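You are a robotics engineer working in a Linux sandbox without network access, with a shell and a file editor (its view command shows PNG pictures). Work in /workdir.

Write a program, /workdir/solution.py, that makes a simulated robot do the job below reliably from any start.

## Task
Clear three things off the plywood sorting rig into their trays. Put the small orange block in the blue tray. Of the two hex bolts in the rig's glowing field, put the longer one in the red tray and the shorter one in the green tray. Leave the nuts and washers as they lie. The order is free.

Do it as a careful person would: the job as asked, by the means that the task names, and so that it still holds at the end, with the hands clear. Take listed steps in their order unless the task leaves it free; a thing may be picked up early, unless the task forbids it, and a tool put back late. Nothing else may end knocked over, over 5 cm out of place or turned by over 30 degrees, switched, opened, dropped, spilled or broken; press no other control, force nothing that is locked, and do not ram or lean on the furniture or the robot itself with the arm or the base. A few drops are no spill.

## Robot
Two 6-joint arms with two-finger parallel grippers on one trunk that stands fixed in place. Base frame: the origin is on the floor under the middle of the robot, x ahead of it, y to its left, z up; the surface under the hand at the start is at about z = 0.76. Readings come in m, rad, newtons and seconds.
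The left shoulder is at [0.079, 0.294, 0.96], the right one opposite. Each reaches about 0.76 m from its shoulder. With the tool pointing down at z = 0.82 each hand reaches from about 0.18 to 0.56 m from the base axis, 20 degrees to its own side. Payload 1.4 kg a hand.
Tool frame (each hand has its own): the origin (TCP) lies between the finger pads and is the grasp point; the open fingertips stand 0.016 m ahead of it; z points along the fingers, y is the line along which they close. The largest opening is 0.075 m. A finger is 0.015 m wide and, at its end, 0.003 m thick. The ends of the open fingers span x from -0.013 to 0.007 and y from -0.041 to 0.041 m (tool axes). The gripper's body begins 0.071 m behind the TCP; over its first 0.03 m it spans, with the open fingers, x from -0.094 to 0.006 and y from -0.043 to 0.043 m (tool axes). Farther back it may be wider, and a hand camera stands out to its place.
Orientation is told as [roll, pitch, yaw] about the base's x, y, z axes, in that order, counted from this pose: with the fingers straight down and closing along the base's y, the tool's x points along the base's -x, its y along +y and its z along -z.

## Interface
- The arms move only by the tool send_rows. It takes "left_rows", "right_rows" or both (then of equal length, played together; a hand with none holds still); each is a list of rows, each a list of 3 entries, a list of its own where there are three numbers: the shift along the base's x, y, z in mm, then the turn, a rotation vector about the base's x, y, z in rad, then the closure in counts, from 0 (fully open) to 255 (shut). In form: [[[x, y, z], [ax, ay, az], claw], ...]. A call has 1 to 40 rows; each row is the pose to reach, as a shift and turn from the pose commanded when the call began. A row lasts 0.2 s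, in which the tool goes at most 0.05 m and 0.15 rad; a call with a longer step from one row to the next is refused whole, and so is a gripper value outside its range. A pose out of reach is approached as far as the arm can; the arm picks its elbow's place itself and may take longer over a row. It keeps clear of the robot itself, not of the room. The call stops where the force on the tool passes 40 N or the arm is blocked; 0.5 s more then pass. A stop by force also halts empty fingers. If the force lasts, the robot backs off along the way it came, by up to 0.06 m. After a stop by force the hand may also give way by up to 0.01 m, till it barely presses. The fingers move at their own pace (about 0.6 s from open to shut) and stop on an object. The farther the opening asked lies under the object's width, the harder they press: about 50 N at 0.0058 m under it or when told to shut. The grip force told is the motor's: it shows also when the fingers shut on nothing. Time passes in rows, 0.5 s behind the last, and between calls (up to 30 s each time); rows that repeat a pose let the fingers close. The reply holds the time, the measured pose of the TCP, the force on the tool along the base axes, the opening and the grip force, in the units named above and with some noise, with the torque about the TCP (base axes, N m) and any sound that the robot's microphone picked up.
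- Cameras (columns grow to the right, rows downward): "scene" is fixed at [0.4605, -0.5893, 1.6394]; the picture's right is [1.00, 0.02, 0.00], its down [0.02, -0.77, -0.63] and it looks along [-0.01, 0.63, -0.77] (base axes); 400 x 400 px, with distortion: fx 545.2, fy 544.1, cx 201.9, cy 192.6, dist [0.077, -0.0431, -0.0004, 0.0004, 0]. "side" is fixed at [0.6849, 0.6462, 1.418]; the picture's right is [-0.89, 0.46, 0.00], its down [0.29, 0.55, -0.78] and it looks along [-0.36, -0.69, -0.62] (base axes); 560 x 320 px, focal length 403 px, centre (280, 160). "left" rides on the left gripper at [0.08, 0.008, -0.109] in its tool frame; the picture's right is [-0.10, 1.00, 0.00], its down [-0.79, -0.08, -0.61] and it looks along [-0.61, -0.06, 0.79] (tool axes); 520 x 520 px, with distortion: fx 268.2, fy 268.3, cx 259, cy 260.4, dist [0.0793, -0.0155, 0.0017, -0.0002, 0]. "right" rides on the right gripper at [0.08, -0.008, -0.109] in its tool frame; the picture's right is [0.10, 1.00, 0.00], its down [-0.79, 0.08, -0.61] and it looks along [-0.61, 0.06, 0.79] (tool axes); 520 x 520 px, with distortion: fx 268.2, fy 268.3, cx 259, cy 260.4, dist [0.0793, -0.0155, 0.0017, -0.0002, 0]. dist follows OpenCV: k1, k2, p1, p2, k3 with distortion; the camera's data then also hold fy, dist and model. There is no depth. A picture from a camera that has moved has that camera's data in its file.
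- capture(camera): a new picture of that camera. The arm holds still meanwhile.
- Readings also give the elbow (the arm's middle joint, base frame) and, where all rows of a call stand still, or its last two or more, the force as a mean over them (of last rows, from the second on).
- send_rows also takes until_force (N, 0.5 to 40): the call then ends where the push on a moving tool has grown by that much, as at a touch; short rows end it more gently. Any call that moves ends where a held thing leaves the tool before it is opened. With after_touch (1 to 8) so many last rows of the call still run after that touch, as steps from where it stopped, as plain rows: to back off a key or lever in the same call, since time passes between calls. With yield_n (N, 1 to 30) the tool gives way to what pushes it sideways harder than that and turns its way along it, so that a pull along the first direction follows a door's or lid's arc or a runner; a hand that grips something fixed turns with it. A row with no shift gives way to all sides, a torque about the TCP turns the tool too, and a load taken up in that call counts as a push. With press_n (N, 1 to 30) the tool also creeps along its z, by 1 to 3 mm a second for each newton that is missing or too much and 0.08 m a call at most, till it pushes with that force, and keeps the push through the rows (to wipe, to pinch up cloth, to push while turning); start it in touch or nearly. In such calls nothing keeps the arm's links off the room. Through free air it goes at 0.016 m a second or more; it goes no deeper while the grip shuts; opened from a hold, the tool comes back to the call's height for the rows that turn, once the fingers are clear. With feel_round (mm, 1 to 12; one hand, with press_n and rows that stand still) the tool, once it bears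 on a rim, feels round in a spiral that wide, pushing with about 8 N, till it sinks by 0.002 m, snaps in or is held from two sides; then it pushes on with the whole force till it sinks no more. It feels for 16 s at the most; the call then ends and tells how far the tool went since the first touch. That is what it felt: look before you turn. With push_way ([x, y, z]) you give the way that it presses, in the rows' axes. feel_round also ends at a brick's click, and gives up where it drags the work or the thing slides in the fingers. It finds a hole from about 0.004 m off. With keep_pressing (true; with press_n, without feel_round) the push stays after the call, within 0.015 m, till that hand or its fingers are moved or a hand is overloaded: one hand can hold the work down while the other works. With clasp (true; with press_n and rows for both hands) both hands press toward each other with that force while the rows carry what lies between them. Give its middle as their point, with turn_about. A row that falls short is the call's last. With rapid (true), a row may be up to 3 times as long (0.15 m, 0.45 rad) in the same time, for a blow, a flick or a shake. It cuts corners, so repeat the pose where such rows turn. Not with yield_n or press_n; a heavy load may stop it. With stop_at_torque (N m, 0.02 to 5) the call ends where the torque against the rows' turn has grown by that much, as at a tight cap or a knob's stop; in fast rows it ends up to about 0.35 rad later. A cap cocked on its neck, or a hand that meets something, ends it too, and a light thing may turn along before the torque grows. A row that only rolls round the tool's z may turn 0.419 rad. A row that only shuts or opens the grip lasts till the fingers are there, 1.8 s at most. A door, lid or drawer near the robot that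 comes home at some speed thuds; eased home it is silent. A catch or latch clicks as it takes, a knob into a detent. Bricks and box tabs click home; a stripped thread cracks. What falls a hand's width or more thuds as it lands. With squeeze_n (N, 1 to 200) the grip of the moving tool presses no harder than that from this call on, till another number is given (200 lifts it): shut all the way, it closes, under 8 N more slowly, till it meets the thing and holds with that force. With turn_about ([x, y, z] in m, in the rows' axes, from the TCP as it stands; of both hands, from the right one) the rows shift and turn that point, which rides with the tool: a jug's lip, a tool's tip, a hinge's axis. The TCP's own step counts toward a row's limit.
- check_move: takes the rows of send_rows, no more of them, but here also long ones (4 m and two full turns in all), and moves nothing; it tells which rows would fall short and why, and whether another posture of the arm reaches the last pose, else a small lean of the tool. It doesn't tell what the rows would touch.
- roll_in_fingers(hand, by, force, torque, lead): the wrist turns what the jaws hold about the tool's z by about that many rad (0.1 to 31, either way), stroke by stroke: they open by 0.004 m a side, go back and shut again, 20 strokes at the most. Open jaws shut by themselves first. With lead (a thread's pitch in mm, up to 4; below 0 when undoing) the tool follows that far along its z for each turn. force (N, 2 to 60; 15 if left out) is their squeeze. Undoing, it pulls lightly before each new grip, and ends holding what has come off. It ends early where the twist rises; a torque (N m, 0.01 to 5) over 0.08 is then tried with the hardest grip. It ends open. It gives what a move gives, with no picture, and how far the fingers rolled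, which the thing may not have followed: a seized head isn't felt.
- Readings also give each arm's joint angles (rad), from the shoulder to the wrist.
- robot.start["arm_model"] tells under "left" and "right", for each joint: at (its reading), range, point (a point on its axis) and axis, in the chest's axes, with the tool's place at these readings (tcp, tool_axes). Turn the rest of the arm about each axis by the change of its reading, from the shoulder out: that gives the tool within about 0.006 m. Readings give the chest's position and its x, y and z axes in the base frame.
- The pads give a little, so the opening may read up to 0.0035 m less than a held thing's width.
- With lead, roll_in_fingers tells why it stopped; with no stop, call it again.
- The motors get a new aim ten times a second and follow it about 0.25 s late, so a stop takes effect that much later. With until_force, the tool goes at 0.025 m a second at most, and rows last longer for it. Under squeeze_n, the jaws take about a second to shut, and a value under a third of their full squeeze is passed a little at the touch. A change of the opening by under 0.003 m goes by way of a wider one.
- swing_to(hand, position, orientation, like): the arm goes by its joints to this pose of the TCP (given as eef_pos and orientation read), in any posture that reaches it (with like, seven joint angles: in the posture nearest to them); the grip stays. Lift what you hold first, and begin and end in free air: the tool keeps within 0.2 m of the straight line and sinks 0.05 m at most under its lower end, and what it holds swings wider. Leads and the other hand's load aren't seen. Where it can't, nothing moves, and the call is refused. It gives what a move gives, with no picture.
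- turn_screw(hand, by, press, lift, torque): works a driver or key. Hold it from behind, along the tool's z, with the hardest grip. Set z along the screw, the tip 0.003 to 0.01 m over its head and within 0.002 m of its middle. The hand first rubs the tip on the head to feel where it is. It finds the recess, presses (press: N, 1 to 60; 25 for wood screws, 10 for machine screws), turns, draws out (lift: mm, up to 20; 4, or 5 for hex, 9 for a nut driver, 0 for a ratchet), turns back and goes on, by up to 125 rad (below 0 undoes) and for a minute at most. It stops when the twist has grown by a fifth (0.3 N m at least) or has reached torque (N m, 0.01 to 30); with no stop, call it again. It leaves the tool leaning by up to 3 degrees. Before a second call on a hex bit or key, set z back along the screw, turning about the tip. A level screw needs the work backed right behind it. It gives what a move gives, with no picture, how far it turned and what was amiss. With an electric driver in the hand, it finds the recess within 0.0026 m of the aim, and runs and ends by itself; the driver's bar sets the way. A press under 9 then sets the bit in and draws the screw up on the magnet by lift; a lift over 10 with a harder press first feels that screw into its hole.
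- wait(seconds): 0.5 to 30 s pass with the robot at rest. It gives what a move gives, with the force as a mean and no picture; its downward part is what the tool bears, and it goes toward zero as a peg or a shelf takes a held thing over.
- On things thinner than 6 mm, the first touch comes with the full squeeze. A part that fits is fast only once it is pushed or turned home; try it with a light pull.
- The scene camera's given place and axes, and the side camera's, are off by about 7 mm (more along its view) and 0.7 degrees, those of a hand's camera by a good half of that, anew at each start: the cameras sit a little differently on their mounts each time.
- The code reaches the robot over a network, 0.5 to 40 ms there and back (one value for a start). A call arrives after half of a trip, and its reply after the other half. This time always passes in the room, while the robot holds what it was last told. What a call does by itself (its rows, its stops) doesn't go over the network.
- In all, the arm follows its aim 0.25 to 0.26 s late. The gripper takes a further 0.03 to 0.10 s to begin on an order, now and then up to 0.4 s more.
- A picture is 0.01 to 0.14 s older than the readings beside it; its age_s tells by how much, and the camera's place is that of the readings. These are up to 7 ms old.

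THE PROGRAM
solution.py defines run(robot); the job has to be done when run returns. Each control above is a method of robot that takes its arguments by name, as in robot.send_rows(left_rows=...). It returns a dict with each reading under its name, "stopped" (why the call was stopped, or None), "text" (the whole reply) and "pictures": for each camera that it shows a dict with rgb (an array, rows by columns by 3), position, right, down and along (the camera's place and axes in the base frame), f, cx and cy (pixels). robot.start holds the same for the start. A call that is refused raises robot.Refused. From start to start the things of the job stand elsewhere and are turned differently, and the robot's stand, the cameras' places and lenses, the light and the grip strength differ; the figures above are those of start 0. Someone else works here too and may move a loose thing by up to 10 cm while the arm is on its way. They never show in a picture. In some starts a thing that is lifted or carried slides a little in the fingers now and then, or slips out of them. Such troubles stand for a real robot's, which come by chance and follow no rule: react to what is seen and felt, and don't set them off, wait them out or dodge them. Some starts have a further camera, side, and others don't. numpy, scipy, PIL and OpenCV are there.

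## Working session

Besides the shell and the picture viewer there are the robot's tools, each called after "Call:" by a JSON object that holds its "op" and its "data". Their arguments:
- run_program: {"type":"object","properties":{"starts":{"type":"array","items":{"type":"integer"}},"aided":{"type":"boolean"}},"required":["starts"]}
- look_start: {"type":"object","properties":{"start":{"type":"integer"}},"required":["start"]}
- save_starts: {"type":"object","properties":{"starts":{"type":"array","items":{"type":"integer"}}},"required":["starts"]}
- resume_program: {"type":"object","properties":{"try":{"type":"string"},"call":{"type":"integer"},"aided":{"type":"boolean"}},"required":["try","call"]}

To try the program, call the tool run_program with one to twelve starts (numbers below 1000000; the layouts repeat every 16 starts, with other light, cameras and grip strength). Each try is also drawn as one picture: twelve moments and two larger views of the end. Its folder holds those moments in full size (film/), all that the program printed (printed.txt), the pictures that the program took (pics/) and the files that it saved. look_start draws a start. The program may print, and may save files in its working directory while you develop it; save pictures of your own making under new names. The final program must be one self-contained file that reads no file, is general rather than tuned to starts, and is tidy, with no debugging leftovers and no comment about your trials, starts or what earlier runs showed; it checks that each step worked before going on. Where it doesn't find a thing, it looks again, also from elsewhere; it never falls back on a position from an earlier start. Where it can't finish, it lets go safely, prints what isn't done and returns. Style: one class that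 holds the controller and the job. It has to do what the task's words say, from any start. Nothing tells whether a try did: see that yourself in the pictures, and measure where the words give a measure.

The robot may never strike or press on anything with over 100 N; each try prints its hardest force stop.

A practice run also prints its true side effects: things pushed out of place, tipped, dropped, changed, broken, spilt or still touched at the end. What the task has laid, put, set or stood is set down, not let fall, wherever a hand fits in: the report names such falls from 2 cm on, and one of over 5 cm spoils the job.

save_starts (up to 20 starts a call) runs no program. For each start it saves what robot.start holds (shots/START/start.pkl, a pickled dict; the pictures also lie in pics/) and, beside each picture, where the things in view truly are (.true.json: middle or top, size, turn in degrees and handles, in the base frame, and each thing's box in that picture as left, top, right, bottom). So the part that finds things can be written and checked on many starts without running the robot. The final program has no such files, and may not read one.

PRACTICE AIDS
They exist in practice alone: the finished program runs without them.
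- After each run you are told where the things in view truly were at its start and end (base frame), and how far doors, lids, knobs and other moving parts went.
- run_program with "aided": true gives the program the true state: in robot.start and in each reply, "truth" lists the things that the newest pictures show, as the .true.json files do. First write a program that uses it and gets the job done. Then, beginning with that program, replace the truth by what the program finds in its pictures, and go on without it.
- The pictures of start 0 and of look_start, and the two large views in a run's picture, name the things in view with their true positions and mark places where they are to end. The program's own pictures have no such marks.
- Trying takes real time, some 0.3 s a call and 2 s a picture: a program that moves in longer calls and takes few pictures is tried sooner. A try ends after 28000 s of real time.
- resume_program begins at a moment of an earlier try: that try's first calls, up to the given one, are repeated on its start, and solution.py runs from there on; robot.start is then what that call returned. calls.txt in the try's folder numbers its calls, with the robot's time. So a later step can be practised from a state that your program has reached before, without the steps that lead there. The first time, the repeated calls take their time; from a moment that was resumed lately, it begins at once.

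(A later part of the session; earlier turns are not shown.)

```bash
cd /workdir/dev; cat src/d_control.py
```

```text
# ---------------------------------------------------------------- the controller and the job

class Sorter:
    def __init__(self, robot):
        self.robot = robot
        self.reading = dict(robot.start)
        self.arms = [self.make_arm('left', 0), self.make_arm('right', 1)]
        # The offsets of both arms' joints, then the rig's place and heading in the base frame.
        self.state = np.r_[np.zeros(12), 0.6, 0.0, RIG_LEVEL, 0.0]
        self.spread = np.diag(np.r_[OFFSET_SPREAD, OFFSET_SPREAD, 0.04, 0.04, 0.003, 0.06]) ** 2
        self.fixed = fixed_ground()
        self.things = {}
        self.litter = {}
        self.last_seen = {name: np.zeros(3) for name in BOLT_LENGTHS}
        self.done = set()

    # ---- what the readings tell

    def make_arm(self, name, number):
        model, side = self.reading['arm_model'][name], 1 - 2 * number
        used = [i for i, (low, high) in enumerate(model['range']) if high > low]
        chest = frame(np.array(self.reading['chest axes']).T, self.reading['chest position'])
        points = apply(chest, np.array(model['point'])[used])
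        twists = np.zeros((6, 4, 4))
        for twist, point, axis in zip(twists, points, np.array(model['axis'])[used] @ chest[:3, :3].T):
            twist[:3, :3] = np.cross(np.eye(3), axis / np.linalg.norm(axis))
            twist[:3, 3] = -twist[:3, :3] @ point
        tool_turn = Rotation.from_matrix(np.array(model['tool_axes']).T).as_matrix()
        mirror = np.array([1, side, 1])
        camera_turn = Rotation.from_matrix(CAMERA_AXES * mirror[:, None] * [side, 1, 1]).as_matrix()
        low, high = np.array(model['range'])[used].T + [[0.08], [-0.08]]
        low[2], low[4], high[4] = LEAST_ELBOW_BEND, 0.45, np.pi - 0.45
        arm = Record(name=name, side=side, used=used, share=slice(6 * number, 6 * number + 6),
                     zero=np.array(model['at'])[used], twists=twists, low=low, high=high,
                     tool=chest @ frame(tool_turn, model['tcp']), shoulder=points[0],
                     mount=frame(camera_turn, CAMERA_PLACE * mirror),
                     lag=np.array([FRICTION_LAG, -FRICTION_LAG]), opening=FULL_OPENING, load=None,
                     anchored=False, handicap=0, views=[])
        arm.joints = arm.aim = self.read_joints(arm)
        home = frame(tool_axes(15 * side, 0), arm.shoulder + [0.2, 0.13 * side, 0.08])
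        arm.home = inverse(arm, home, arm.zero, low, high)[0]
        return arm

    def read_pose(self, arm):
        axes = Rotation.from_euler('xyz', self.reading[arm.name + '_orientation']).as_matrix()
        return frame(axes @ FINGERS_DOWN, self.reading[arm.name + '_eef_pos'])

    def read_joints(self, arm):
        """The coarse joint readings, refined by the reading of the tool's pose."""
        told = np.array(self.reading[arm.name + '_joint angles'])[arm.used]
        probes = difference(forward(arm, told + 1e-5 * np.eye(7, 6, -1)), self.read_pose(arm))
        probes /= np.repeat([1.5e-4, 7e-4], 3)
        slope = (probes[1:] - probes[0]) / 1e-5
        return told - np.linalg.solve(slope @ slope.T + np.eye(6) / 8e-4 ** 2, slope @ probes[0])

    def width(self, arm):
        return self.reading[arm.name + '_width']

    def note(self, arm, reply):
        """Take in the readings after a move; the joint offsets grow less sure with it."""
        self.reading.update(reply)
        before, arm.joints = arm.joints, self.read_joints(arm)
        drift = min(0.0008 + 0.005 * np.linalg.norm(arm.joints - before), 0.004)
        self.spread[arm.share, arm.share] += np.eye(6) * drift ** 2
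        if arm.load and self.width(arm) < 0.004:
            print(f'The {arm.load.name} slipped out of the {arm.name} hand.')
            self.last_seen[arm.load.name], arm.load = apply(self.tool_pose(arm), TIP), None

    def rig_pose(self, state=None):
        state = self.state if state is None else state
        return frame(turn([0.0, 0.0, state[15]]), state[12:15])

    def tool_pose(self, arm, joints=None, state=None):
        """Where the tool truly is, in the rig frame, when the joints read so."""
        joints = arm.joints if joints is None else joints
        state = self.state if state is None else state
        return np.linalg.inv(self.rig_pose(state)) @ forward(arm, joints + state[arm.share])

    def solve(self, arm, poses, seed=None, held=()):
        """Joint readings for true poses and the miss of each; held joints stay as in the seed."""
        seed = np.array([0.0, 0.6, 1.3, 0.7, np.pi / 2, 0.0]) if seed is None else seed
        offsets, low, high = self.state[arm.share], arm.low.copy(), arm.high.copy()
        for joint in held:
            low[joint] = high[joint] = seed[joint]
        joints, miss = inverse(arm, self.rig_pose() @ poses, seed + offsets, low + offsets, high + offsets)
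        return joints - offsets, miss

    def bearing(self, arm, point):
        way = point - apply(np.linalg.inv(self.rig_pose()), arm.shoulder)
        return np.degrees(np.arctan2(way[1], way[0]))

    # ---- moving

    def floor(self):
        """Heights of the table, the rig and the trays."""
        floor = self.fixed.copy()
        for name in TRAY_SIZES.keys() & self.things.keys():
            size, place = np.array(TRAY_SIZES[name]), self.things[name].place
            paint(floor, placed(box_shape(size), place)[0], TABLE + size[2] + 0.002)
            paint(floor, placed(box_shape(size - 2 * TRAY_WALL), place)[0], TRAY_FLOOR)
        return np.maximum(floor, self.fixed)

    def ground(self, without=None):
        """Heights of all that is known to stand about."""
        ground = self.floor()
        loose = [part for name, thing in self.things.items() if name in GOALS and name != without
                 for part in placed(thing.shape, thing.place)]
        for part in loose:
            paint(ground, part, part[:, 2].max())
        for points in self.litter.values():
            np.maximum.at(ground, cells(points), points[:, 2])
        return ground

    def body(self, arm):
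        """Points on the hand and on what it holds."""
        if arm.load is None:
            return hand_points(arm.opening)
        return np.concatenate([hand_points(self.width(arm)), arm.load.points])

    def play(self, arm, aims, pace=0.03, **options):
        """Command these joints in turn; False if the robot stopped short."""
        rows = []
        for start, end in zip([arm.aim] + aims, aims):
            poses = forward(arm, np.linspace(start, end, 9))
            steps = np.linalg.norm(difference(poses[1:], poses[:-1]).reshape(-1, 2, 3), axis=2)
            count = int((8 * steps / [pace, 4 * pace]).max()) + 1
            rows += list(np.linspace(start, end, count + 1)[1:])
        closure = int(round(255 * (1 - arm.opening / FULL_OPENING)))
        for first in range(0, len(rows), 40):
            chunk = np.array(rows[first:first + 40])
            moves = difference(forward(arm, chunk), forward(arm, arm.aim))
            options[arm.name + '_rows'] = [[(1000 * move[:3]).tolist(), move[3:].tolist(), closure]
                                           for move in moves]
            reply = self.robot.send_rows(**options)
            self.note(arm, reply)
            arm.aim = chunk[-1]
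            if reply['stopped']:
                self.take_hold_of_aim(arm)
                return False
        return True

    def take_hold_of_aim(self, arm):
        """Make the commanded pose a known one again: the pose where the arm stands."""
        arm.aim = arm.joints
        pose = forward(arm, arm.aim)
        angles = Rotation.from_matrix(pose[:3, :3] @ FINGERS_DOWN).as_euler('xyz')
        self.note(arm, self.robot.swing_to(hand=arm.name, position=pose[:3, 3].tolist(),
                                           orientation=angles.tolist(),
                                           like=list(self.reading[arm.name + '_joint angles'])))

    def drive(self, arm, path, pace=0.03):
        """Take the joints along a path, aiming ahead by what friction holds each of them back."""
        path = np.array([arm.joints, *path])
        steps, rest = np.diff(path, axis=0), arm.lag.mean(0)
        leads = rest + np.clip(steps / 0.001, -1, 1) * (arm.lag[0] - rest)
        aims = [path[0] + leads[0], *(path[1:] + leads)]
        if not self.play(arm, aims + [aims[-1]] * 2 + [path[-1] + rest], pace):
            return False
        if len(steps) == 1:
            for lag, sign in zip(arm.lag, (1, -1)):
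                learnt = lag + 0.3 * (path[-1] - arm.joints) * (sign * steps[0] > 0.004)
                lag[:] = sign * np.clip(sign * learnt, 0.3 * FRICTION_LAG, 2.0 * FRICTION_LAG)
        return True

    def travel(self, arm, goal, detours=1):
        """Go to these joints, as high over the things on the way as it takes to pass them."""
        ends = self.tool_pose(arm, np.array([arm.joints, goal]))
        way = difference(ends[1], ends[0])
        count = int(max(np.linalg.norm(way[:3]) / 0.022, np.linalg.norm(way[3:]) / 0.09)) + 2
        line, points = np.linspace(arm.joints, goal, count), self.body(arm)
        poses = self.tool_pose(arm, line)
        margin = 0.018 if arm.load else 0.022
        poses = raised(poses, roof(needed_lift(self.ground(), apply(poses, points), margin).clip(0)))
        if detours and intrudes(apply(poses, points)).any():
            back = frame(origin=[-0.08, 0.0, 0.03]) @ poses[count // 2]
            return (self.travel(arm, self.solve(arm, back, line[count // 2])[0], 0)
                    and self.travel(arm, goal, 0))
        return self.drive(arm, [*self.solve(arm, poses, line)[0], goal], 0.025 if arm.load else 0.035)

    def nudge(self, arm, pose):
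        """A short, exact move. Base and elbow, which are the least exact, rest if they can."""
        joints, miss = self.solve(arm, pose, arm.joints, held=(0, 2))
        if miss > 0.002:
            joints, miss = self.solve(arm, pose, arm.joints)
        return self.drive(arm, [joints], 0.012)

    def set_fingers(self, arm, opening, **options):
        arm.opening = opening
        return self.play(arm, [arm.aim] * 3, **options)

    def parked(self, arm):
        return np.abs(arm.joints - arm.home).max() < 0.1

    def park(self, arm):
        if not self.parked(arm):
            self.travel(arm, arm.home)

    def make_way_for(self, arm):
        for other in self.arms:
            if other is not arm:
                self.park(other)

    # ---- looking

    def fixed_views(self):
        views = []
        for name in ('scene', 'side'):
            if name in self.robot.start['pictures']:
                picture = self.robot.capture(camera=name)['pictures'][name]
                axes = np.array([picture['right'], picture['down'], picture['along']]).T
                pose = frame(Rotation.from_matrix(axes).as_matrix(), picture['position'])
                views.append(make_view(picture, np.linalg.inv(self.rig_pose()) @ pose))
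        return views

    def photograph(self, arm):
        view = make_view(self.robot.capture(camera=arm.name)['pictures'][arm.name], None)
        parts = finger_points(self.width(arm)) + ([arm.load.points] if arm.load else [])
        view.seen &= ~grown(silhouette(view.seen.shape, view.lens, arm.mount, parts), 4)
        view.seen[int(view.lens[1, 2] + 0.28 * view.lens[1, 1]):] = False
        view.anchored = self.calibrate(arm, view)
        view.pose = self.tool_pose(arm) @ arm.mount
        return view

    def calibrate(self, arm, view):
        """Correct the joint offsets and the rig's place by the edges of the lit fields."""
        def camera(state):
            return self.tool_pose(arm, state=state) @ arm.mount

        def in_sight(points, pose):
            inside = seen_at(Record(lens=view.lens, pose=pose), view.seen, points[None])[0] > 0.99
            return inside & ~hidden(self.fixed, points, pose[:3, 3])

        def measure(pixels, normals, reach):
            return edge_offsets(brightness, glow_edge, pixels, normals, reach)

        guess, brightness = self.state, glow(view).min(2)
        middle = np.array([project(view.lens, camera(guess + nudge), np.array([0.03, 0.0, 0.0]))
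                           for nudge in 1e-5 * np.eye(17, 16, -1)])
        slope = (middle[1:] - middle[0]) / 1e-5
        doubt = int(min(3 * np.sqrt(np.trace(slope.T @ self.spread @ slope)), 160))
        if not (-40 < middle[0]).all() or (middle[0] > np.array(view.seen.shape[::-1]) + 40).any():
            return False
        for _ in range(2 if doubt > 40 else 1 if doubt > 14 else 0):
            outlines = lit_outlines(camera(guess)[:3, 3])
            if not outlines:
                return False
            shape = silhouette(view.seen.shape, view.lens, camera(guess), [o[:, 0] for o in outlines])
            lit = np.pad(((brightness > 0.85) - 0.3) * view.seen, doubt).astype(np.float32)
            score = cv2.matchTemplate(lit, shape.astype(np.float32), cv2.TM_CCORR)
            marks = edge_marks(np.concatenate(outlines), 4)
            goal = project(view.lens, camera(guess), marks[:, 0]) + cv2.minMaxLoc(score)[3] - doubt
            guess = fit_edges(lambda state: project(view.lens, camera(state), marks),
                              lambda pixels, normals, _: (((goal - pixels) * normals).sum(1), True),
                              guess, self.state, self.spread, (600, 600))[0]
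        for reaches in ((12, 8, 5), (3, 3)):
            outlines = lit_outlines(camera(guess)[:3, 3])
            if not outlines:
                return False
            marks = edge_marks(np.concatenate(outlines), 24)
            keep = in_sight(marks[:, 0], camera(guess))
            if keep.sum() < 40:
                return False
            guess, spread, agree = fit_edges(lambda state: project(view.lens, camera(state), marks[keep]),
                                             measure, guess, self.state, self.spread, reaches)
        edges = (np.bincount(np.flatnonzero(keep)[agree] // 24, minlength=8) >= 8).sum()
        surprise = (guess - self.state) @ np.linalg.solve(self.spread, guess - self.state)
        if agree.mean() < 0.55 or edges < 3 or surprise > 80:
            return False
        self.state, self.spread, arm.anchored = guess, spread, True
        return True

    def look(self, arm, point, distance=0.23, unlike=(), margin=0.03):
        """A picture of a point from as steeply above as can be, and from a new side; or None."""
        swing, tilt, roll, aside = grid((-25, 0, 25), np.arange(0, 50, 5), (-100, -50, 0, 50, 100),
                                        (-0.3, 0.0, 0.3))
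        axes = tool_axes(self.bearing(arm, point) + swing, tilt, roll)
        gaze = np.c_[aside, 0 * aside - 0.48, 0 * aside + 1] @ arm.mount[:3, :3].T
        gaze = np.einsum('nij,nj->ni', axes, gaze / np.linalg.norm(gaze, axis=1, keepdims=True))
        poses = frame(axes, point - distance * gaze - axes @ arm.mount[:3, 3])
        joints, miss = self.solve(arm, poses)
        points = apply(poses, self.body(arm))
< truncated lines 284-378 >
...          views += [view] if view else []
        if not views:
            return None
        arm.views = views
        for colour in TRAY_SIZES.keys() - {name}:
            for thing in self.sightings(colour, views[-1:], point, 0.22, 0.9)[:1]:
                if thing.shown > 0.8:
                    self.remember(thing)
        found = {}
        for thing in self.sightings(name, views, point, 0.2 if tray else 0.12, 0.7):
            if thing.name != 'nut' and (thing.quality > 0.8 or not in_field(thing.place)):
                found.setdefault(thing.name, thing)
        for stale in (BOLT_LENGTHS if name in BOLT_LENGTHS else {name} & GOALS.keys()):
            if stale not in self.done:
                self.things.pop(stale, None)
        for thing in found.values():
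            self.remember(thing)
        if name in found and name != 'block':
            self.litter[name if tray else 'round the bolt'] = find_litter(
                views, self.floor(), found[name], [] if tray else found.values())
        return found.get(name)

    def find(self, name):
        """Measure a thing with the camera of the arm that is to work there; that arm, or None."""
        for point in self.hints(name):
            arm = self.arm_for(name, point)
            for looks_left in (2, 1, 0):
                thing = self.inspect(arm, name, point)
                if thing is None:
                    break
                centred, point = np.linalg.norm((middle_of(thing) - point)[:2]) < 0.05, middle_of(thing)
                best = self.arm_for(name, point) if name in GOALS else arm
                if centred and best is arm or not looks_left:
                    return arm
                arm = best
        return None

    def follow(self, name, view, plan):
        """Shift a plan by what a view from the way down shows; False if the thing has left its place.

        Seen so low, the distance of a thing is far less sure than its place to the side.
        """
        thing = self.things[name]
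        patches = close_ups([view], name, middle_of(thing))
        now = rate(patches, thing, thing.place)
        if now.shown < 0.4:
            return True
        if in_field(thing.place):
            return now.inside > 0.5 or not view.anchored
        now = settle(patches, thing, thing.place)
        ahead = (thing.place[:3] - view.pose[:3, 3]) * [1, 1, 0]
        ahead /= np.linalg.norm(ahead)
        shift = now.place[:3] - thing.place[:3]
        shift -= ahead * np.clip(shift @ ahead, -0.009, 0.009)
        if now.inside < 0.4 or np.linalg.norm(shift) > 0.014:
            return False
        thing.place = thing.place + np.r_[shift, 0.0]
        plan.pose = frame(origin=shift) @ plan.pose
        return True

    def lies_in_tray(self, name):
        """Whether a fresh look shows the thing in its tray."""
        colour = GOALS[name]
        arm = self.find(colour)
        for _ in range(3 if arm else 0):
            tray = self.things[colour]
            for thing in self.sightings(name, arm.views, tray.place, 0.09, 0.45):
                if in_tray(tray, middle_of(thing)):
                    thing.name = name
                    self.remember(thing)
                    return True
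            if not self.inspect(arm, colour, tray.place[:3], arm.views):
                break
        return False

    # ---- planning

    def choose(self, arm, poses, merit, tips, opening, ground, enough):
        """The reachable pose with the best merit and room round the tips; or None.

        tips gives the points of each pose that go down among the things.
        """
        joints, miss = self.solve(arm, poses)
        usable = np.flatnonzero(miss < 0.0003)
        upper = hand_points(opening)
        upper = apply(poses[usable], upper[upper[:, 2] < -0.02])
        usable = usable[(needed_lift(ground, upper, 0.007) <= 0) & ~intrudes(upper)]
        if not len(usable):
            return None
        room = side_room(ground, np.array([apply(poses[i], tips(i)) for i in usable]), enough)
        stretch = 12 * (0.72 - joints[usable, 2]).clip(0) + 2 * (1.0 - joints[usable, 2]).clip(0)
        merit = merit[usable] + 5 * np.log1p(room.clip(0)) - stretch - 100 * (room < 0)
        best = merit.argmax()
        if room[best] < 0:
            return None
        return Record(pose=poses[usable[best]], joints=joints[usable[best]], index=usable[best],
                      room=room[best])

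    def least_tilt(self, arm, point):
        """The least tilt with which an arm reaches a point; 90 if it does not."""
        tilts = np.arange(0, 58, 2)
        axes = tool_axes(self.bearing(arm, point), tilts)
        joints, miss = self.solve(arm, frame(axes, point - axes @ TIP))
        return min(tilts[(miss < 0.0003) & (joints[:, 2] > 0.6)], default=90)

    def goal_tilt(self, arm, name):
        tray = self.things.get(GOALS.get(name))
        return self.least_tilt(arm, tray.place[:3] + [0.0, 0.0, 0.008]) if tray else 0

    def arm_for(self, name, point):
        """The arm with a load, else the best one to look at a point and to take the thing there."""
        def effort(arm):
            tilt = self.least_tilt(arm, point)
            cost = tilt + 100 * (tilt == 90) + 10 * np.linalg.norm(apply(self.rig_pose(), point) - arm.shoulder)
            if name not in GOALS.keys() & self.things.keys():
                return cost + 60 * self.parked(arm)
            goal = self.goal_tilt(arm, name)
            return (cost + 2 * self.parked(arm) + 0.1 * goal + 25 * (goal > 43) + 40 * (goal == 90)
                    + arm.handicap + 300 * (self.plan_grip(arm, name) is None))

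        return next((arm for arm in self.arms if arm.load), None) or min(self.arms, key=effort)

    def plan_grip(self, arm, name):
        """Where and how to close the fingers on a thing; or None.

        The block is to stay upright, so it is taken with the tilt that its tray will need.
        """
        thing, block = self.things[name], name == 'block'
        bearing, options = self.bearing(arm, thing.place[:3]), []
        least_tilt = self.goal_tilt(arm, name) % 90 * block
        gaps = [0.003] if in_field(thing.place) else [0.004, 0.011]
        for grip in grips(thing):
            heading = bearing + (grip.heading - bearing + 90) % 180 - 90
            slants = np.linspace(-grip.play, grip.play, 11)
            for slant, tilt, gap in zip(*grid(slants, np.arange(10, 58, 2.0), gaps)):
                axes = tool_axes(heading + slant, tilt)
                span = grip.points @ axes[:, 1]
                middle = grip.middle + axes[:, 1] * ((span.max() + span.min()) / 2 - grip.middle @ axes[:, 1])
                depth = (middle[2] - thing.place[2] - grip.tip_height) / (-axes[2, 0] - axes[2, 2])
                options.append(Record(
                    pose=frame(axes, middle - axes @ (TIP - [depth, 0.0, depth])),
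                    width=np.ptp(span), opening=np.ptp(span) + 2 * gap,
                    merit=grip.merit - grip.strictness * abs(slant) - 0.04 * abs(tilt - 30)
                    - 0.3 * max(least_tilt - tilt, 0) + 700 * gap))
        tip = finger_points(0.0)[0]
        tip = tip[tip[:, 2] > -0.02]

        def tips(i):
            finger = np.concatenate([tip + [0, half, 0] for half in (options[i].opening / 2,
                                                                     options[i].width / 2 + 0.001)])
            return np.concatenate([finger, finger * [1, -1, 1]])

        plan = self.choose(arm, np.array([option.pose for option in options]),
                           np.array([option.merit for option in options]), tips,
                           np.median([option.opening for option in options]),
                           self.ground(without=name), 4 if in_field(thing.place) else 10)
        if plan:
            plan.width, plan.opening = options[plan.index].width, options[plan.index].opening
        return plan

    def plan_release(self, arm, spots, merits):
        """A pose that sets what the hand holds down on the best of these spots; or None."""
        load, block = arm.load, arm.load.name == 'block'
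        spot, swing, tilt, roll = grid(np.arange(len(spots)), np.arange(-40, 41, 20), np.arange(2, 60, 4),
                                       [0] if block else [-45, -25, 0, 25, 45])
        axes = tool_axes(self.bearing(arm, spots.mean(0)) + swing, tilt, roll)
        lean = np.degrees(np.arccos((axes[:, 2] @ load.up).clip(-1, 1)))
        merit = merits[spot] - (0.5 if block else 0.1) * lean - 0.02 * abs(swing) - 0.08 * abs(roll)
        usable = lean < (14 if block else 50)
        spot, axes, merit = spot[usable], axes[usable], merit[usable]
        fingers = np.concatenate(finger_points(self.width(arm) + 0.012))
        tips = np.concatenate([fingers[fingers[:, 2] > -0.02], load.points])
        origins = spots[spot] - axes @ load.points.mean(0)
        origins[:, 2] = spots[spot, 2] + 0.003 - (axes[:, 2] @ tips.T).min(1)
        return self.choose(arm, frame(axes, origins), merit, lambda i: tips,
                           self.width(arm) + 0.012, self.ground(), 18)

    def tray_spots(self, colour):
        x, y = grid(*(np.linspace(-1, 1, 1 + 2 * int(side / 0.04)) * (side / 2 - 0.026)
                      for side in TRAY_SIZES[colour][:2]))
        spots = placed([np.c_[x, y, 0 * x + TRAY_FLOOR - TABLE]], self.things[colour].place)[0]
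        return spots, -30 * np.hypot(x, y)

    def table_spots(self):
        """Bare places on the table; the best are far from everything and between the arms."""
        spots = self.work_area([0.26, 0.31, 0.36], np.linspace(-0.24, 0.24, 9))
        bare = (self.ground() < TABLE + 0.001).astype(np.uint8)
        room = cv2.distanceTransform(bare, cv2.DIST_L2, 3)[cells(spots)] * MAP_CELL
        place = apply(self.rig_pose(), spots)
        return spots, 200 * room.clip(0, 0.08) - 40 * abs(place[:, 1]) + 10 * place[:, 0]

    # ---- picking and placing

    def descend(self, arm, plan, heights, watched=None):
        """Come down on a pose from above, in steps; False if the watched thing has left its place."""
        self.make_way_for(arm)
        if not self.travel(arm, self.solve(arm, raised(plan.pose, heights[0]), plan.joints, held=(2,))[0]):
            return False
        for height in heights[1:]:
            if (watched and not self.follow(watched, self.photograph(arm), plan)
                    or not self.nudge(arm, raised(plan.pose, height))):
                self.rise(arm, 0.04)
                return False
        return True

    def rise(self, arm, height):
        return self.nudge(arm, raised(self.tool_pose(arm), height))

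    def pick(self, arm, name, plan):
        thing = self.things[name]
        self.set_fingers(arm, plan.opening)
        heights = (0.06, 0.035, 0.0) if name == 'block' else (0.055, 0.035, 0.022, 0.014, 0.0)
        if not self.descend(arm, plan, heights, name):
            return False
        for _ in range(3):
            self.photograph(arm)
            if (apply(self.tool_pose(arm), TIP) - apply(plan.pose, TIP))[2] < 0.001:
                break
            self.nudge(arm, plan.pose)
        self.set_fingers(arm, 0.0, squeeze_n=GRIP_FORCE)
        narrowest = plan.width - 0.006 if in_field(thing.place) or name == 'block' else 0.005
        if not narrowest < self.width(arm) < plan.width + 0.002:
            self.set_fingers(arm, plan.opening)
            self.rise(arm, 0.03)
            return False
        parts = [apply(np.linalg.inv(plan.pose), part) for part in placed(thing.shape, thing.place)]
        points = np.concatenate([np.unique((part + part[:, None]).reshape(-1, 3) / 2, axis=0) for part in parts])
        arm.load = Record(name=name, points=points, up=plan.pose[2, :3])
        del self.things[name]
        self.rise(arm, 0.025)
        return arm.load is not None

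    def set_down(self, arm, plan, watched=None):
        if not self.descend(arm, plan, (0.045, 0.022, 0.0), watched) or not arm.load:
            return False
        self.last_seen[arm.load.name], arm.load = apply(self.tool_pose(arm), TIP), None
        self.set_fingers(arm, self.width(arm) + 0.012)
        self.rise(arm, 0.035)
        return True

    def put_aside(self, arm):
        """Set down on the bare table whatever the hand still holds."""
        for _ in range(3):
            plan = arm.load and self.plan_release(arm, *self.table_spots())
            if plan:
                self.set_down(arm, plan)

    def carry_to_tray(self, arm):
        """If the tray is beyond this arm, the load is left on the table for the other one."""
        colour = GOALS[arm.load.name]
        for _ in range(4):
            if not (arm.load and self.find(colour) and arm.load):
                break
            plan = self.plan_release(arm, *self.tray_spots(colour))
            if plan is None:
                arm.handicap += 100
                break
            if self.set_down(arm, plan, colour):
                return True
        self.put_aside(arm)
        return False

    # ---- the job

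    def deliver(self, name):
        colour = GOALS[name]
        for arm in self.arms:
            arm.handicap = 0
        for _ in range(8):
            arm = (colour in self.things or self.find(colour)) and self.find(name)
            if not arm:
                return False
            if not in_tray(self.things[colour], middle_of(self.things[name])):
                plan = self.plan_grip(arm, name)
                if not (plan and self.pick(arm, name, plan) and self.carry_to_tray(arm)):
                    continue
            if self.lies_in_tray(name):
                return True
        return False

    def sort(self):
        for arm in self.arms:
            self.find_fingers(arm)
            self.take_hold_of_aim(arm)
        self.guess_rig(self.fixed_views())
        self.anchor(self.arms[0])
        self.survey()
        for _ in range(2):
            latest = None
            for name in GOALS:
                if name not in self.done and self.deliver(name):
                    self.done.add(name)
                    latest = name
            for name in [name for name in GOALS if name in self.done and name != latest]:
                if not self.lies_in_tray(name):
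                    self.done.remove(name)
            if len(self.done) == len(GOALS):
                break

    def withdraw(self):
        for arm in self.arms:
            self.put_aside(arm)
            self.park(arm)

    def run(self):
        for step in (self.sort, self.withdraw):
            try:
                step()
            except (RuntimeError, self.robot.Refused) as error:
                print(f'Stopped: {error}')
        for name, colour in GOALS.items():
            print(f'The {name} is in the {colour} tray.' if name in self.done else
                  f'Not done: the {name} was not seen in the {colour} tray.')


def run(robot):
    Sorter(robot).run()
```

```bash
cd /workdir/dev; sed -n 278,382p src/d_control.py; cat practice.py
```

```text
        axes = tool_axes(self.bearing(arm, point) + swing, tilt, roll)
        gaze = np.c_[aside, 0 * aside - 0.48, 0 * aside + 1] @ arm.mount[:3, :3].T
        gaze = np.einsum('nij,nj->ni', axes, gaze / np.linalg.norm(gaze, axis=1, keepdims=True))
        poses = frame(axes, point - distance * gaze - axes @ arm.mount[:3, 3])
        joints, miss = self.solve(arm, poses)
        points = apply(poses, self.body(arm))
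        cost = np.degrees(np.arccos(-gaze[:, 2])) + 4 * np.abs(joints - arm.joints).max(1) + 10 * abs(aside)
        for view in unlike:
            earlier = (point - view.pose[:3, 3]) / np.linalg.norm(point - view.pose[:3, 3])
            cost += 1.5 * (32 - np.degrees(np.arccos((gaze @ earlier).clip(-1, 1)))).clip(0)
        cost[(miss > 0.001) | intrudes(points) | (needed_lift(self.ground(), points, margin) > 0)] = np.inf
        if not np.isfinite(cost.min()):
            return self.look(arm, point, distance + 0.05, unlike, margin) if distance < 0.45 else None
        self.make_way_for(arm)
        self.travel(arm, joints[cost.argmin()])
        return self.photograph(arm)

    def find_fingers(self, arm):
        """Find how the camera sits on the hand; the open fingers show it best over bare table."""
        picture = self.robot.start['pictures'].get(arm.name)
        for heading in (0, 25, -25, 50, None):
            if picture is not None:
                mount, agreement = fit_mount(make_view(picture, None), arm.mount, self.width(arm))
                if agreement > 0.8:
                    arm.mount = mount
                    return
            if heading is not None:
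                self.drive(arm, [arm.home + [0, 0, 0, 0, 0, np.radians(heading)]])
                picture = self.robot.capture(camera=arm.name)['pictures'][arm.name]
        raise RuntimeError(f'the {arm.name} camera does not show its fingers')

    def guess_rig(self, views):
        """Take the rig's rough place from the glow in these views."""
        merit, x, y, heading = max(map(find_glow, views), key=lambda entry: entry[0])
        if merit > 0.12:
            self.state[12:14] = apply(self.rig_pose(), np.array([x, y, 0.0]))[:2]
            self.state[15] += heading * (merit > 0.5)

    def anchor(self, arm):
        """Before an arm's first work, let it measure the lit fields from well above."""
        earlier = []
        for aside in (0.0, 0.0, -0.15, 0.15):
            if not arm.anchored:
                view = self.look(arm, np.array([0.02, aside, 0.0]), 0.36, earlier, margin=0.08)
                if view and not any(other.anchored for other in self.arms):
                    self.guess_rig([view])
                    self.calibrate(arm, view)
                earlier += [view] if view else []
        if not arm.anchored:
            raise RuntimeError(f'the {arm.name} camera does not find the glowing field')

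    # ---- finding

    def sightings(self, name, views, middle, reach, least_quality):
        floor = self.fixed if name in TRAY_SIZES else self.floor()
        others = [middle_of(self.things[other]) for other in self.done - {name}]
        return [thing for thing in search(name, views, floor, middle, reach)
                if thing.quality > least_quality
                and all(np.linalg.norm(middle_of(thing) - other) > 0.02 for other in others)]

    def remember(self, thing):
        self.things[thing.name], self.last_seen[thing.name] = thing, middle_of(thing)

    def work_area(self, x, y):
        """Points on the table, given in the base frame."""
        x, y = grid(x, y)
        return apply(np.linalg.inv(self.rig_pose()), np.c_[x, y, 0 * x + RIG_LEVEL + TABLE])

    def survey(self):
        """Where the fixed cameras show the trays and the block, roughly; the arms keep out of the way."""
        for arm in self.arms:
            self.park(arm)
        views, middle = self.fixed_views(), self.work_area([0.45], [0.0])[0]
        for name in COLOURS.keys() - self.done - {arm.load.name for arm in self.arms if arm.load}:
            found = [thing for view in views for thing in self.sightings(name, [view], middle, 0.42, 0.8)]
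            if found:
                self.remember(max(found, key=lambda thing: thing.quality))

    def hints(self, name):
        """Places to look for a thing: where it last was, and where other views suggest it."""
        if name in self.last_seen:
            yield from [self.last_seen[name]] * 2
        if name in COLOURS:
            self.last_seen.pop(name, None)
            self.survey()
            yield from [self.last_seen[name]] if name in self.last_seen else []
        board = np.array([[-0.02, -0.2, 0.0], [0.0, 0.0, 0.0]])
        sweep = np.concatenate([board, self.work_area([0.5, 0.33], [-0.3, -0.12, 0.06, 0.24])])
        for point in sorted(sweep, key=lambda p: np.linalg.norm(p - self.last_seen.get(name, board[0]))):
            view = self.look(self.arm_for(None, point), point, 0.28)
            found = self.sightings(name, [view], point, 0.13, 0.6) if view else []
            yield from [middle_of(thing) for thing in found if thing.name == name][:2]

    def inspect(self, arm, name, point, unlike=()):
        """Look at a point from close by, from two sides for a small thing; note what is there."""
        point = np.r_[point[:2], min(self.fixed[cells(point)], 0.0)]
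        tray, views = name in TRAY_SIZES, []
        self.anchor(arm)
        for _ in range(1 if tray else 2):
            view = self.look(arm, point, 0.25 if tray else 0.23, [*unlike, *views])
            views += [view] if view else []
        if not views:
            return None
        arm.views = views
        for colour in TRAY_SIZES.keys() - {name}:


# ======================= practice only =======================
import pickle, time, traceback
NAMES={'long bolt':'long hex bolt','short bolt':'short hex bolt','block':'small orange block','red':'red reject tray','green':'green pass tray','blue':'blue goods tray'}
class Tap:
    def __init__(s, robot):
        s.robot=robot; s.start=robot.start; s.Refused=robot.Refused; s.log=[('start',{},robot.start)]; s.truth={}; s.n=0; s.see(robot.start); s.job=None
    def see(s,r):
        for t in r.get('truth',[]) or []:
            o=s.truth.get(t['name'])
            if o and 'centre' in t and 'size' in t and np.linalg.norm(np.subtract(t['centre'],o['centre']))>.0025 and not any(a.load and NAMES[a.load.name]==t['name'] for a in s.job.arms):
                say(s.n,'TRUTH',t['name'],o['centre'],'->',t['centre'],'yaw',o.get('yaw'),t.get('yaw'),'tilt',t.get('tilt'))
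            s.truth[t['name']]=t
    def __getattr__(s,n):
        def f(**k):
            r=getattr(s.robot,n)(**k); s.n+=1; s.log.append((n,dict(k),r)); s.see(r)
            if r.get('stopped'): say(s.n,'STOPPED',n,r['stopped'])
            return r
        return f
OUT=open('dev.txt','w')
def say(*a):
    print(*[np.round(x,4).tolist() if isinstance(x,np.ndarray) else round(float(x),4) if isinstance(x,float) else x for x in a],file=OUT,flush=True)
class Logged(Sorter):
    def photograph(s,arm):
        before=apply(s.tool_pose(arm),TIP); v=Sorter.photograph(s,arm); tip=apply(s.tool_pose(arm),TIP)
        say(s.robot.n,'photo',arm.name,v.anchored,'tip',(tip*1e3).round(1),'corr',((tip-before)*1e3).round(1))
        s.robot.log.append(('view',{},dict(arm=arm.name,pose=v.pose,seen=np.packbits(v.seen),anchored=v.anchored,truth=dict(s.robot.truth),origin=s.origin,n=s.robot.n)))
        return v
    def drive(s,arm,path,pace=.03):
        ok=Sorter.drive(s,arm,path,pace)
        say(s.robot.n,'drive',arm.name,len(path),'tipmiss',((apply(s.tool_pose(arm),TIP)-apply(s.tool_pose(arm,path[-1]),TIP))*1e3).round(1),'w',s.width(arm),'F',s.reading[arm.name+'_contact_force'])
        return ok
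    def err(s,t):
        T=s.robot.truth.get(NAMES.get(t.name))
        if not T: return ''
        P=np.concatenate(placed(t.shape,t.place)); X=np.concatenate(t.shape)[:,0]; c=placed([np.array([[(X.min()+X.max())/2,0,0]])],t.place)[0][0]
        return 'err %s'%((c-(np.array(T['centre'])-s.origin))[:2]*1e3).round().tolist()
    def sightings(s,name,views,middle,reach,q):
        f=Sorter.sightings(s,name,views,middle,reach,q)
        if not (name in TRAY_SIZES and reach==.22): say(s.robot.n,'  sight',name,len(views),'; '.join(f'{t.name} {np.round(t.place[:3],3).tolist()} h{np.degrees(t.place[3]):.0f} q{t.quality:.2f} s{t.shown:.1f} {s.err(t)}' for t in f[:4]))
        return f
    def follow(s,name,view,plan):
        p=plan.pose[:3,3].copy(); t=s.things[name]; r=rate(close_ups([view],name,middle_of(t)),t,t.place); ok=Sorter.follow(s,name,view,plan)
        say(s.robot.n,'  follow' if ok else 'MOVED',name,f'shown {r.shown:.2f} in {r.inside:.2f}',((plan.pose[:3,3]-p)*1e3).round(1)); return ok
    def tell(s,what,arm,plan,t):
        if plan is None: say(s.robot.n,what,arm.name,'NO PLAN'); return
        say(s.robot.n,what,arm.name,'az/tilt/roll',(Rotation.from_matrix(plan.pose[:3,:3]@FINGERS_DOWN).as_euler('ZYZ',degrees=True)+[180,0,180]).round()%360,'room',plan.room,'w',getattr(plan,'width',0),getattr(plan,'opening',0),'elbow',plan.joints[2],'tip',apply(plan.pose,TIP),round(time.time()-t,1),'s')
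    def plan_grip(s,arm,name):
        t=time.time(); p=Sorter.plan_grip(s,arm,name); s.tell('GRIP '+name,arm,p,t); return p
    def plan_release(s,arm,*a):
        t=time.time(); p=Sorter.plan_release(s,arm,*a); s.tell('RELEASE',arm,p,t); return p
    def pick(s,arm,name,plan):
        ok=Sorter.pick(s,arm,name,plan); say(s.robot.n,'PICKED' if ok else 'PICK FAILED',name,s.width(arm)); return ok
    def lies_in_tray(s,name):
        ok=Sorter.lies_in_tray(s,name); say(s.robot.n,'IN TRAY' if ok else 'NOT IN TRAY',name); return ok
    def survey(s):
        say(s.robot.n,'SURVEY'); Sorter.survey(s)
    def put_aside(s,arm):
        if arm.load: say(s.robot.n,'ASIDE',arm.load.name)
        Sorter.put_aside(s,arm)
def run(robot):
    tap=Tap(robot); job=tap.job=Logged(tap); job.origin=np.array([.6801,.0924,.82])
    for n,p in (('long hex bolt',[.665,.1]),('small orange block',[.652,-.118])):
        if n in tap.truth: job.origin[:2]=[.6801,.0924]+np.round((np.array(tap.truth[n]['centre'][:2])-p)/.05)*.05
    try: job.run()
    except Exception: say(traceback.format_exc()); raise
    finally: pickle.dump(tap.log,open('log.pkl','wb'))
```

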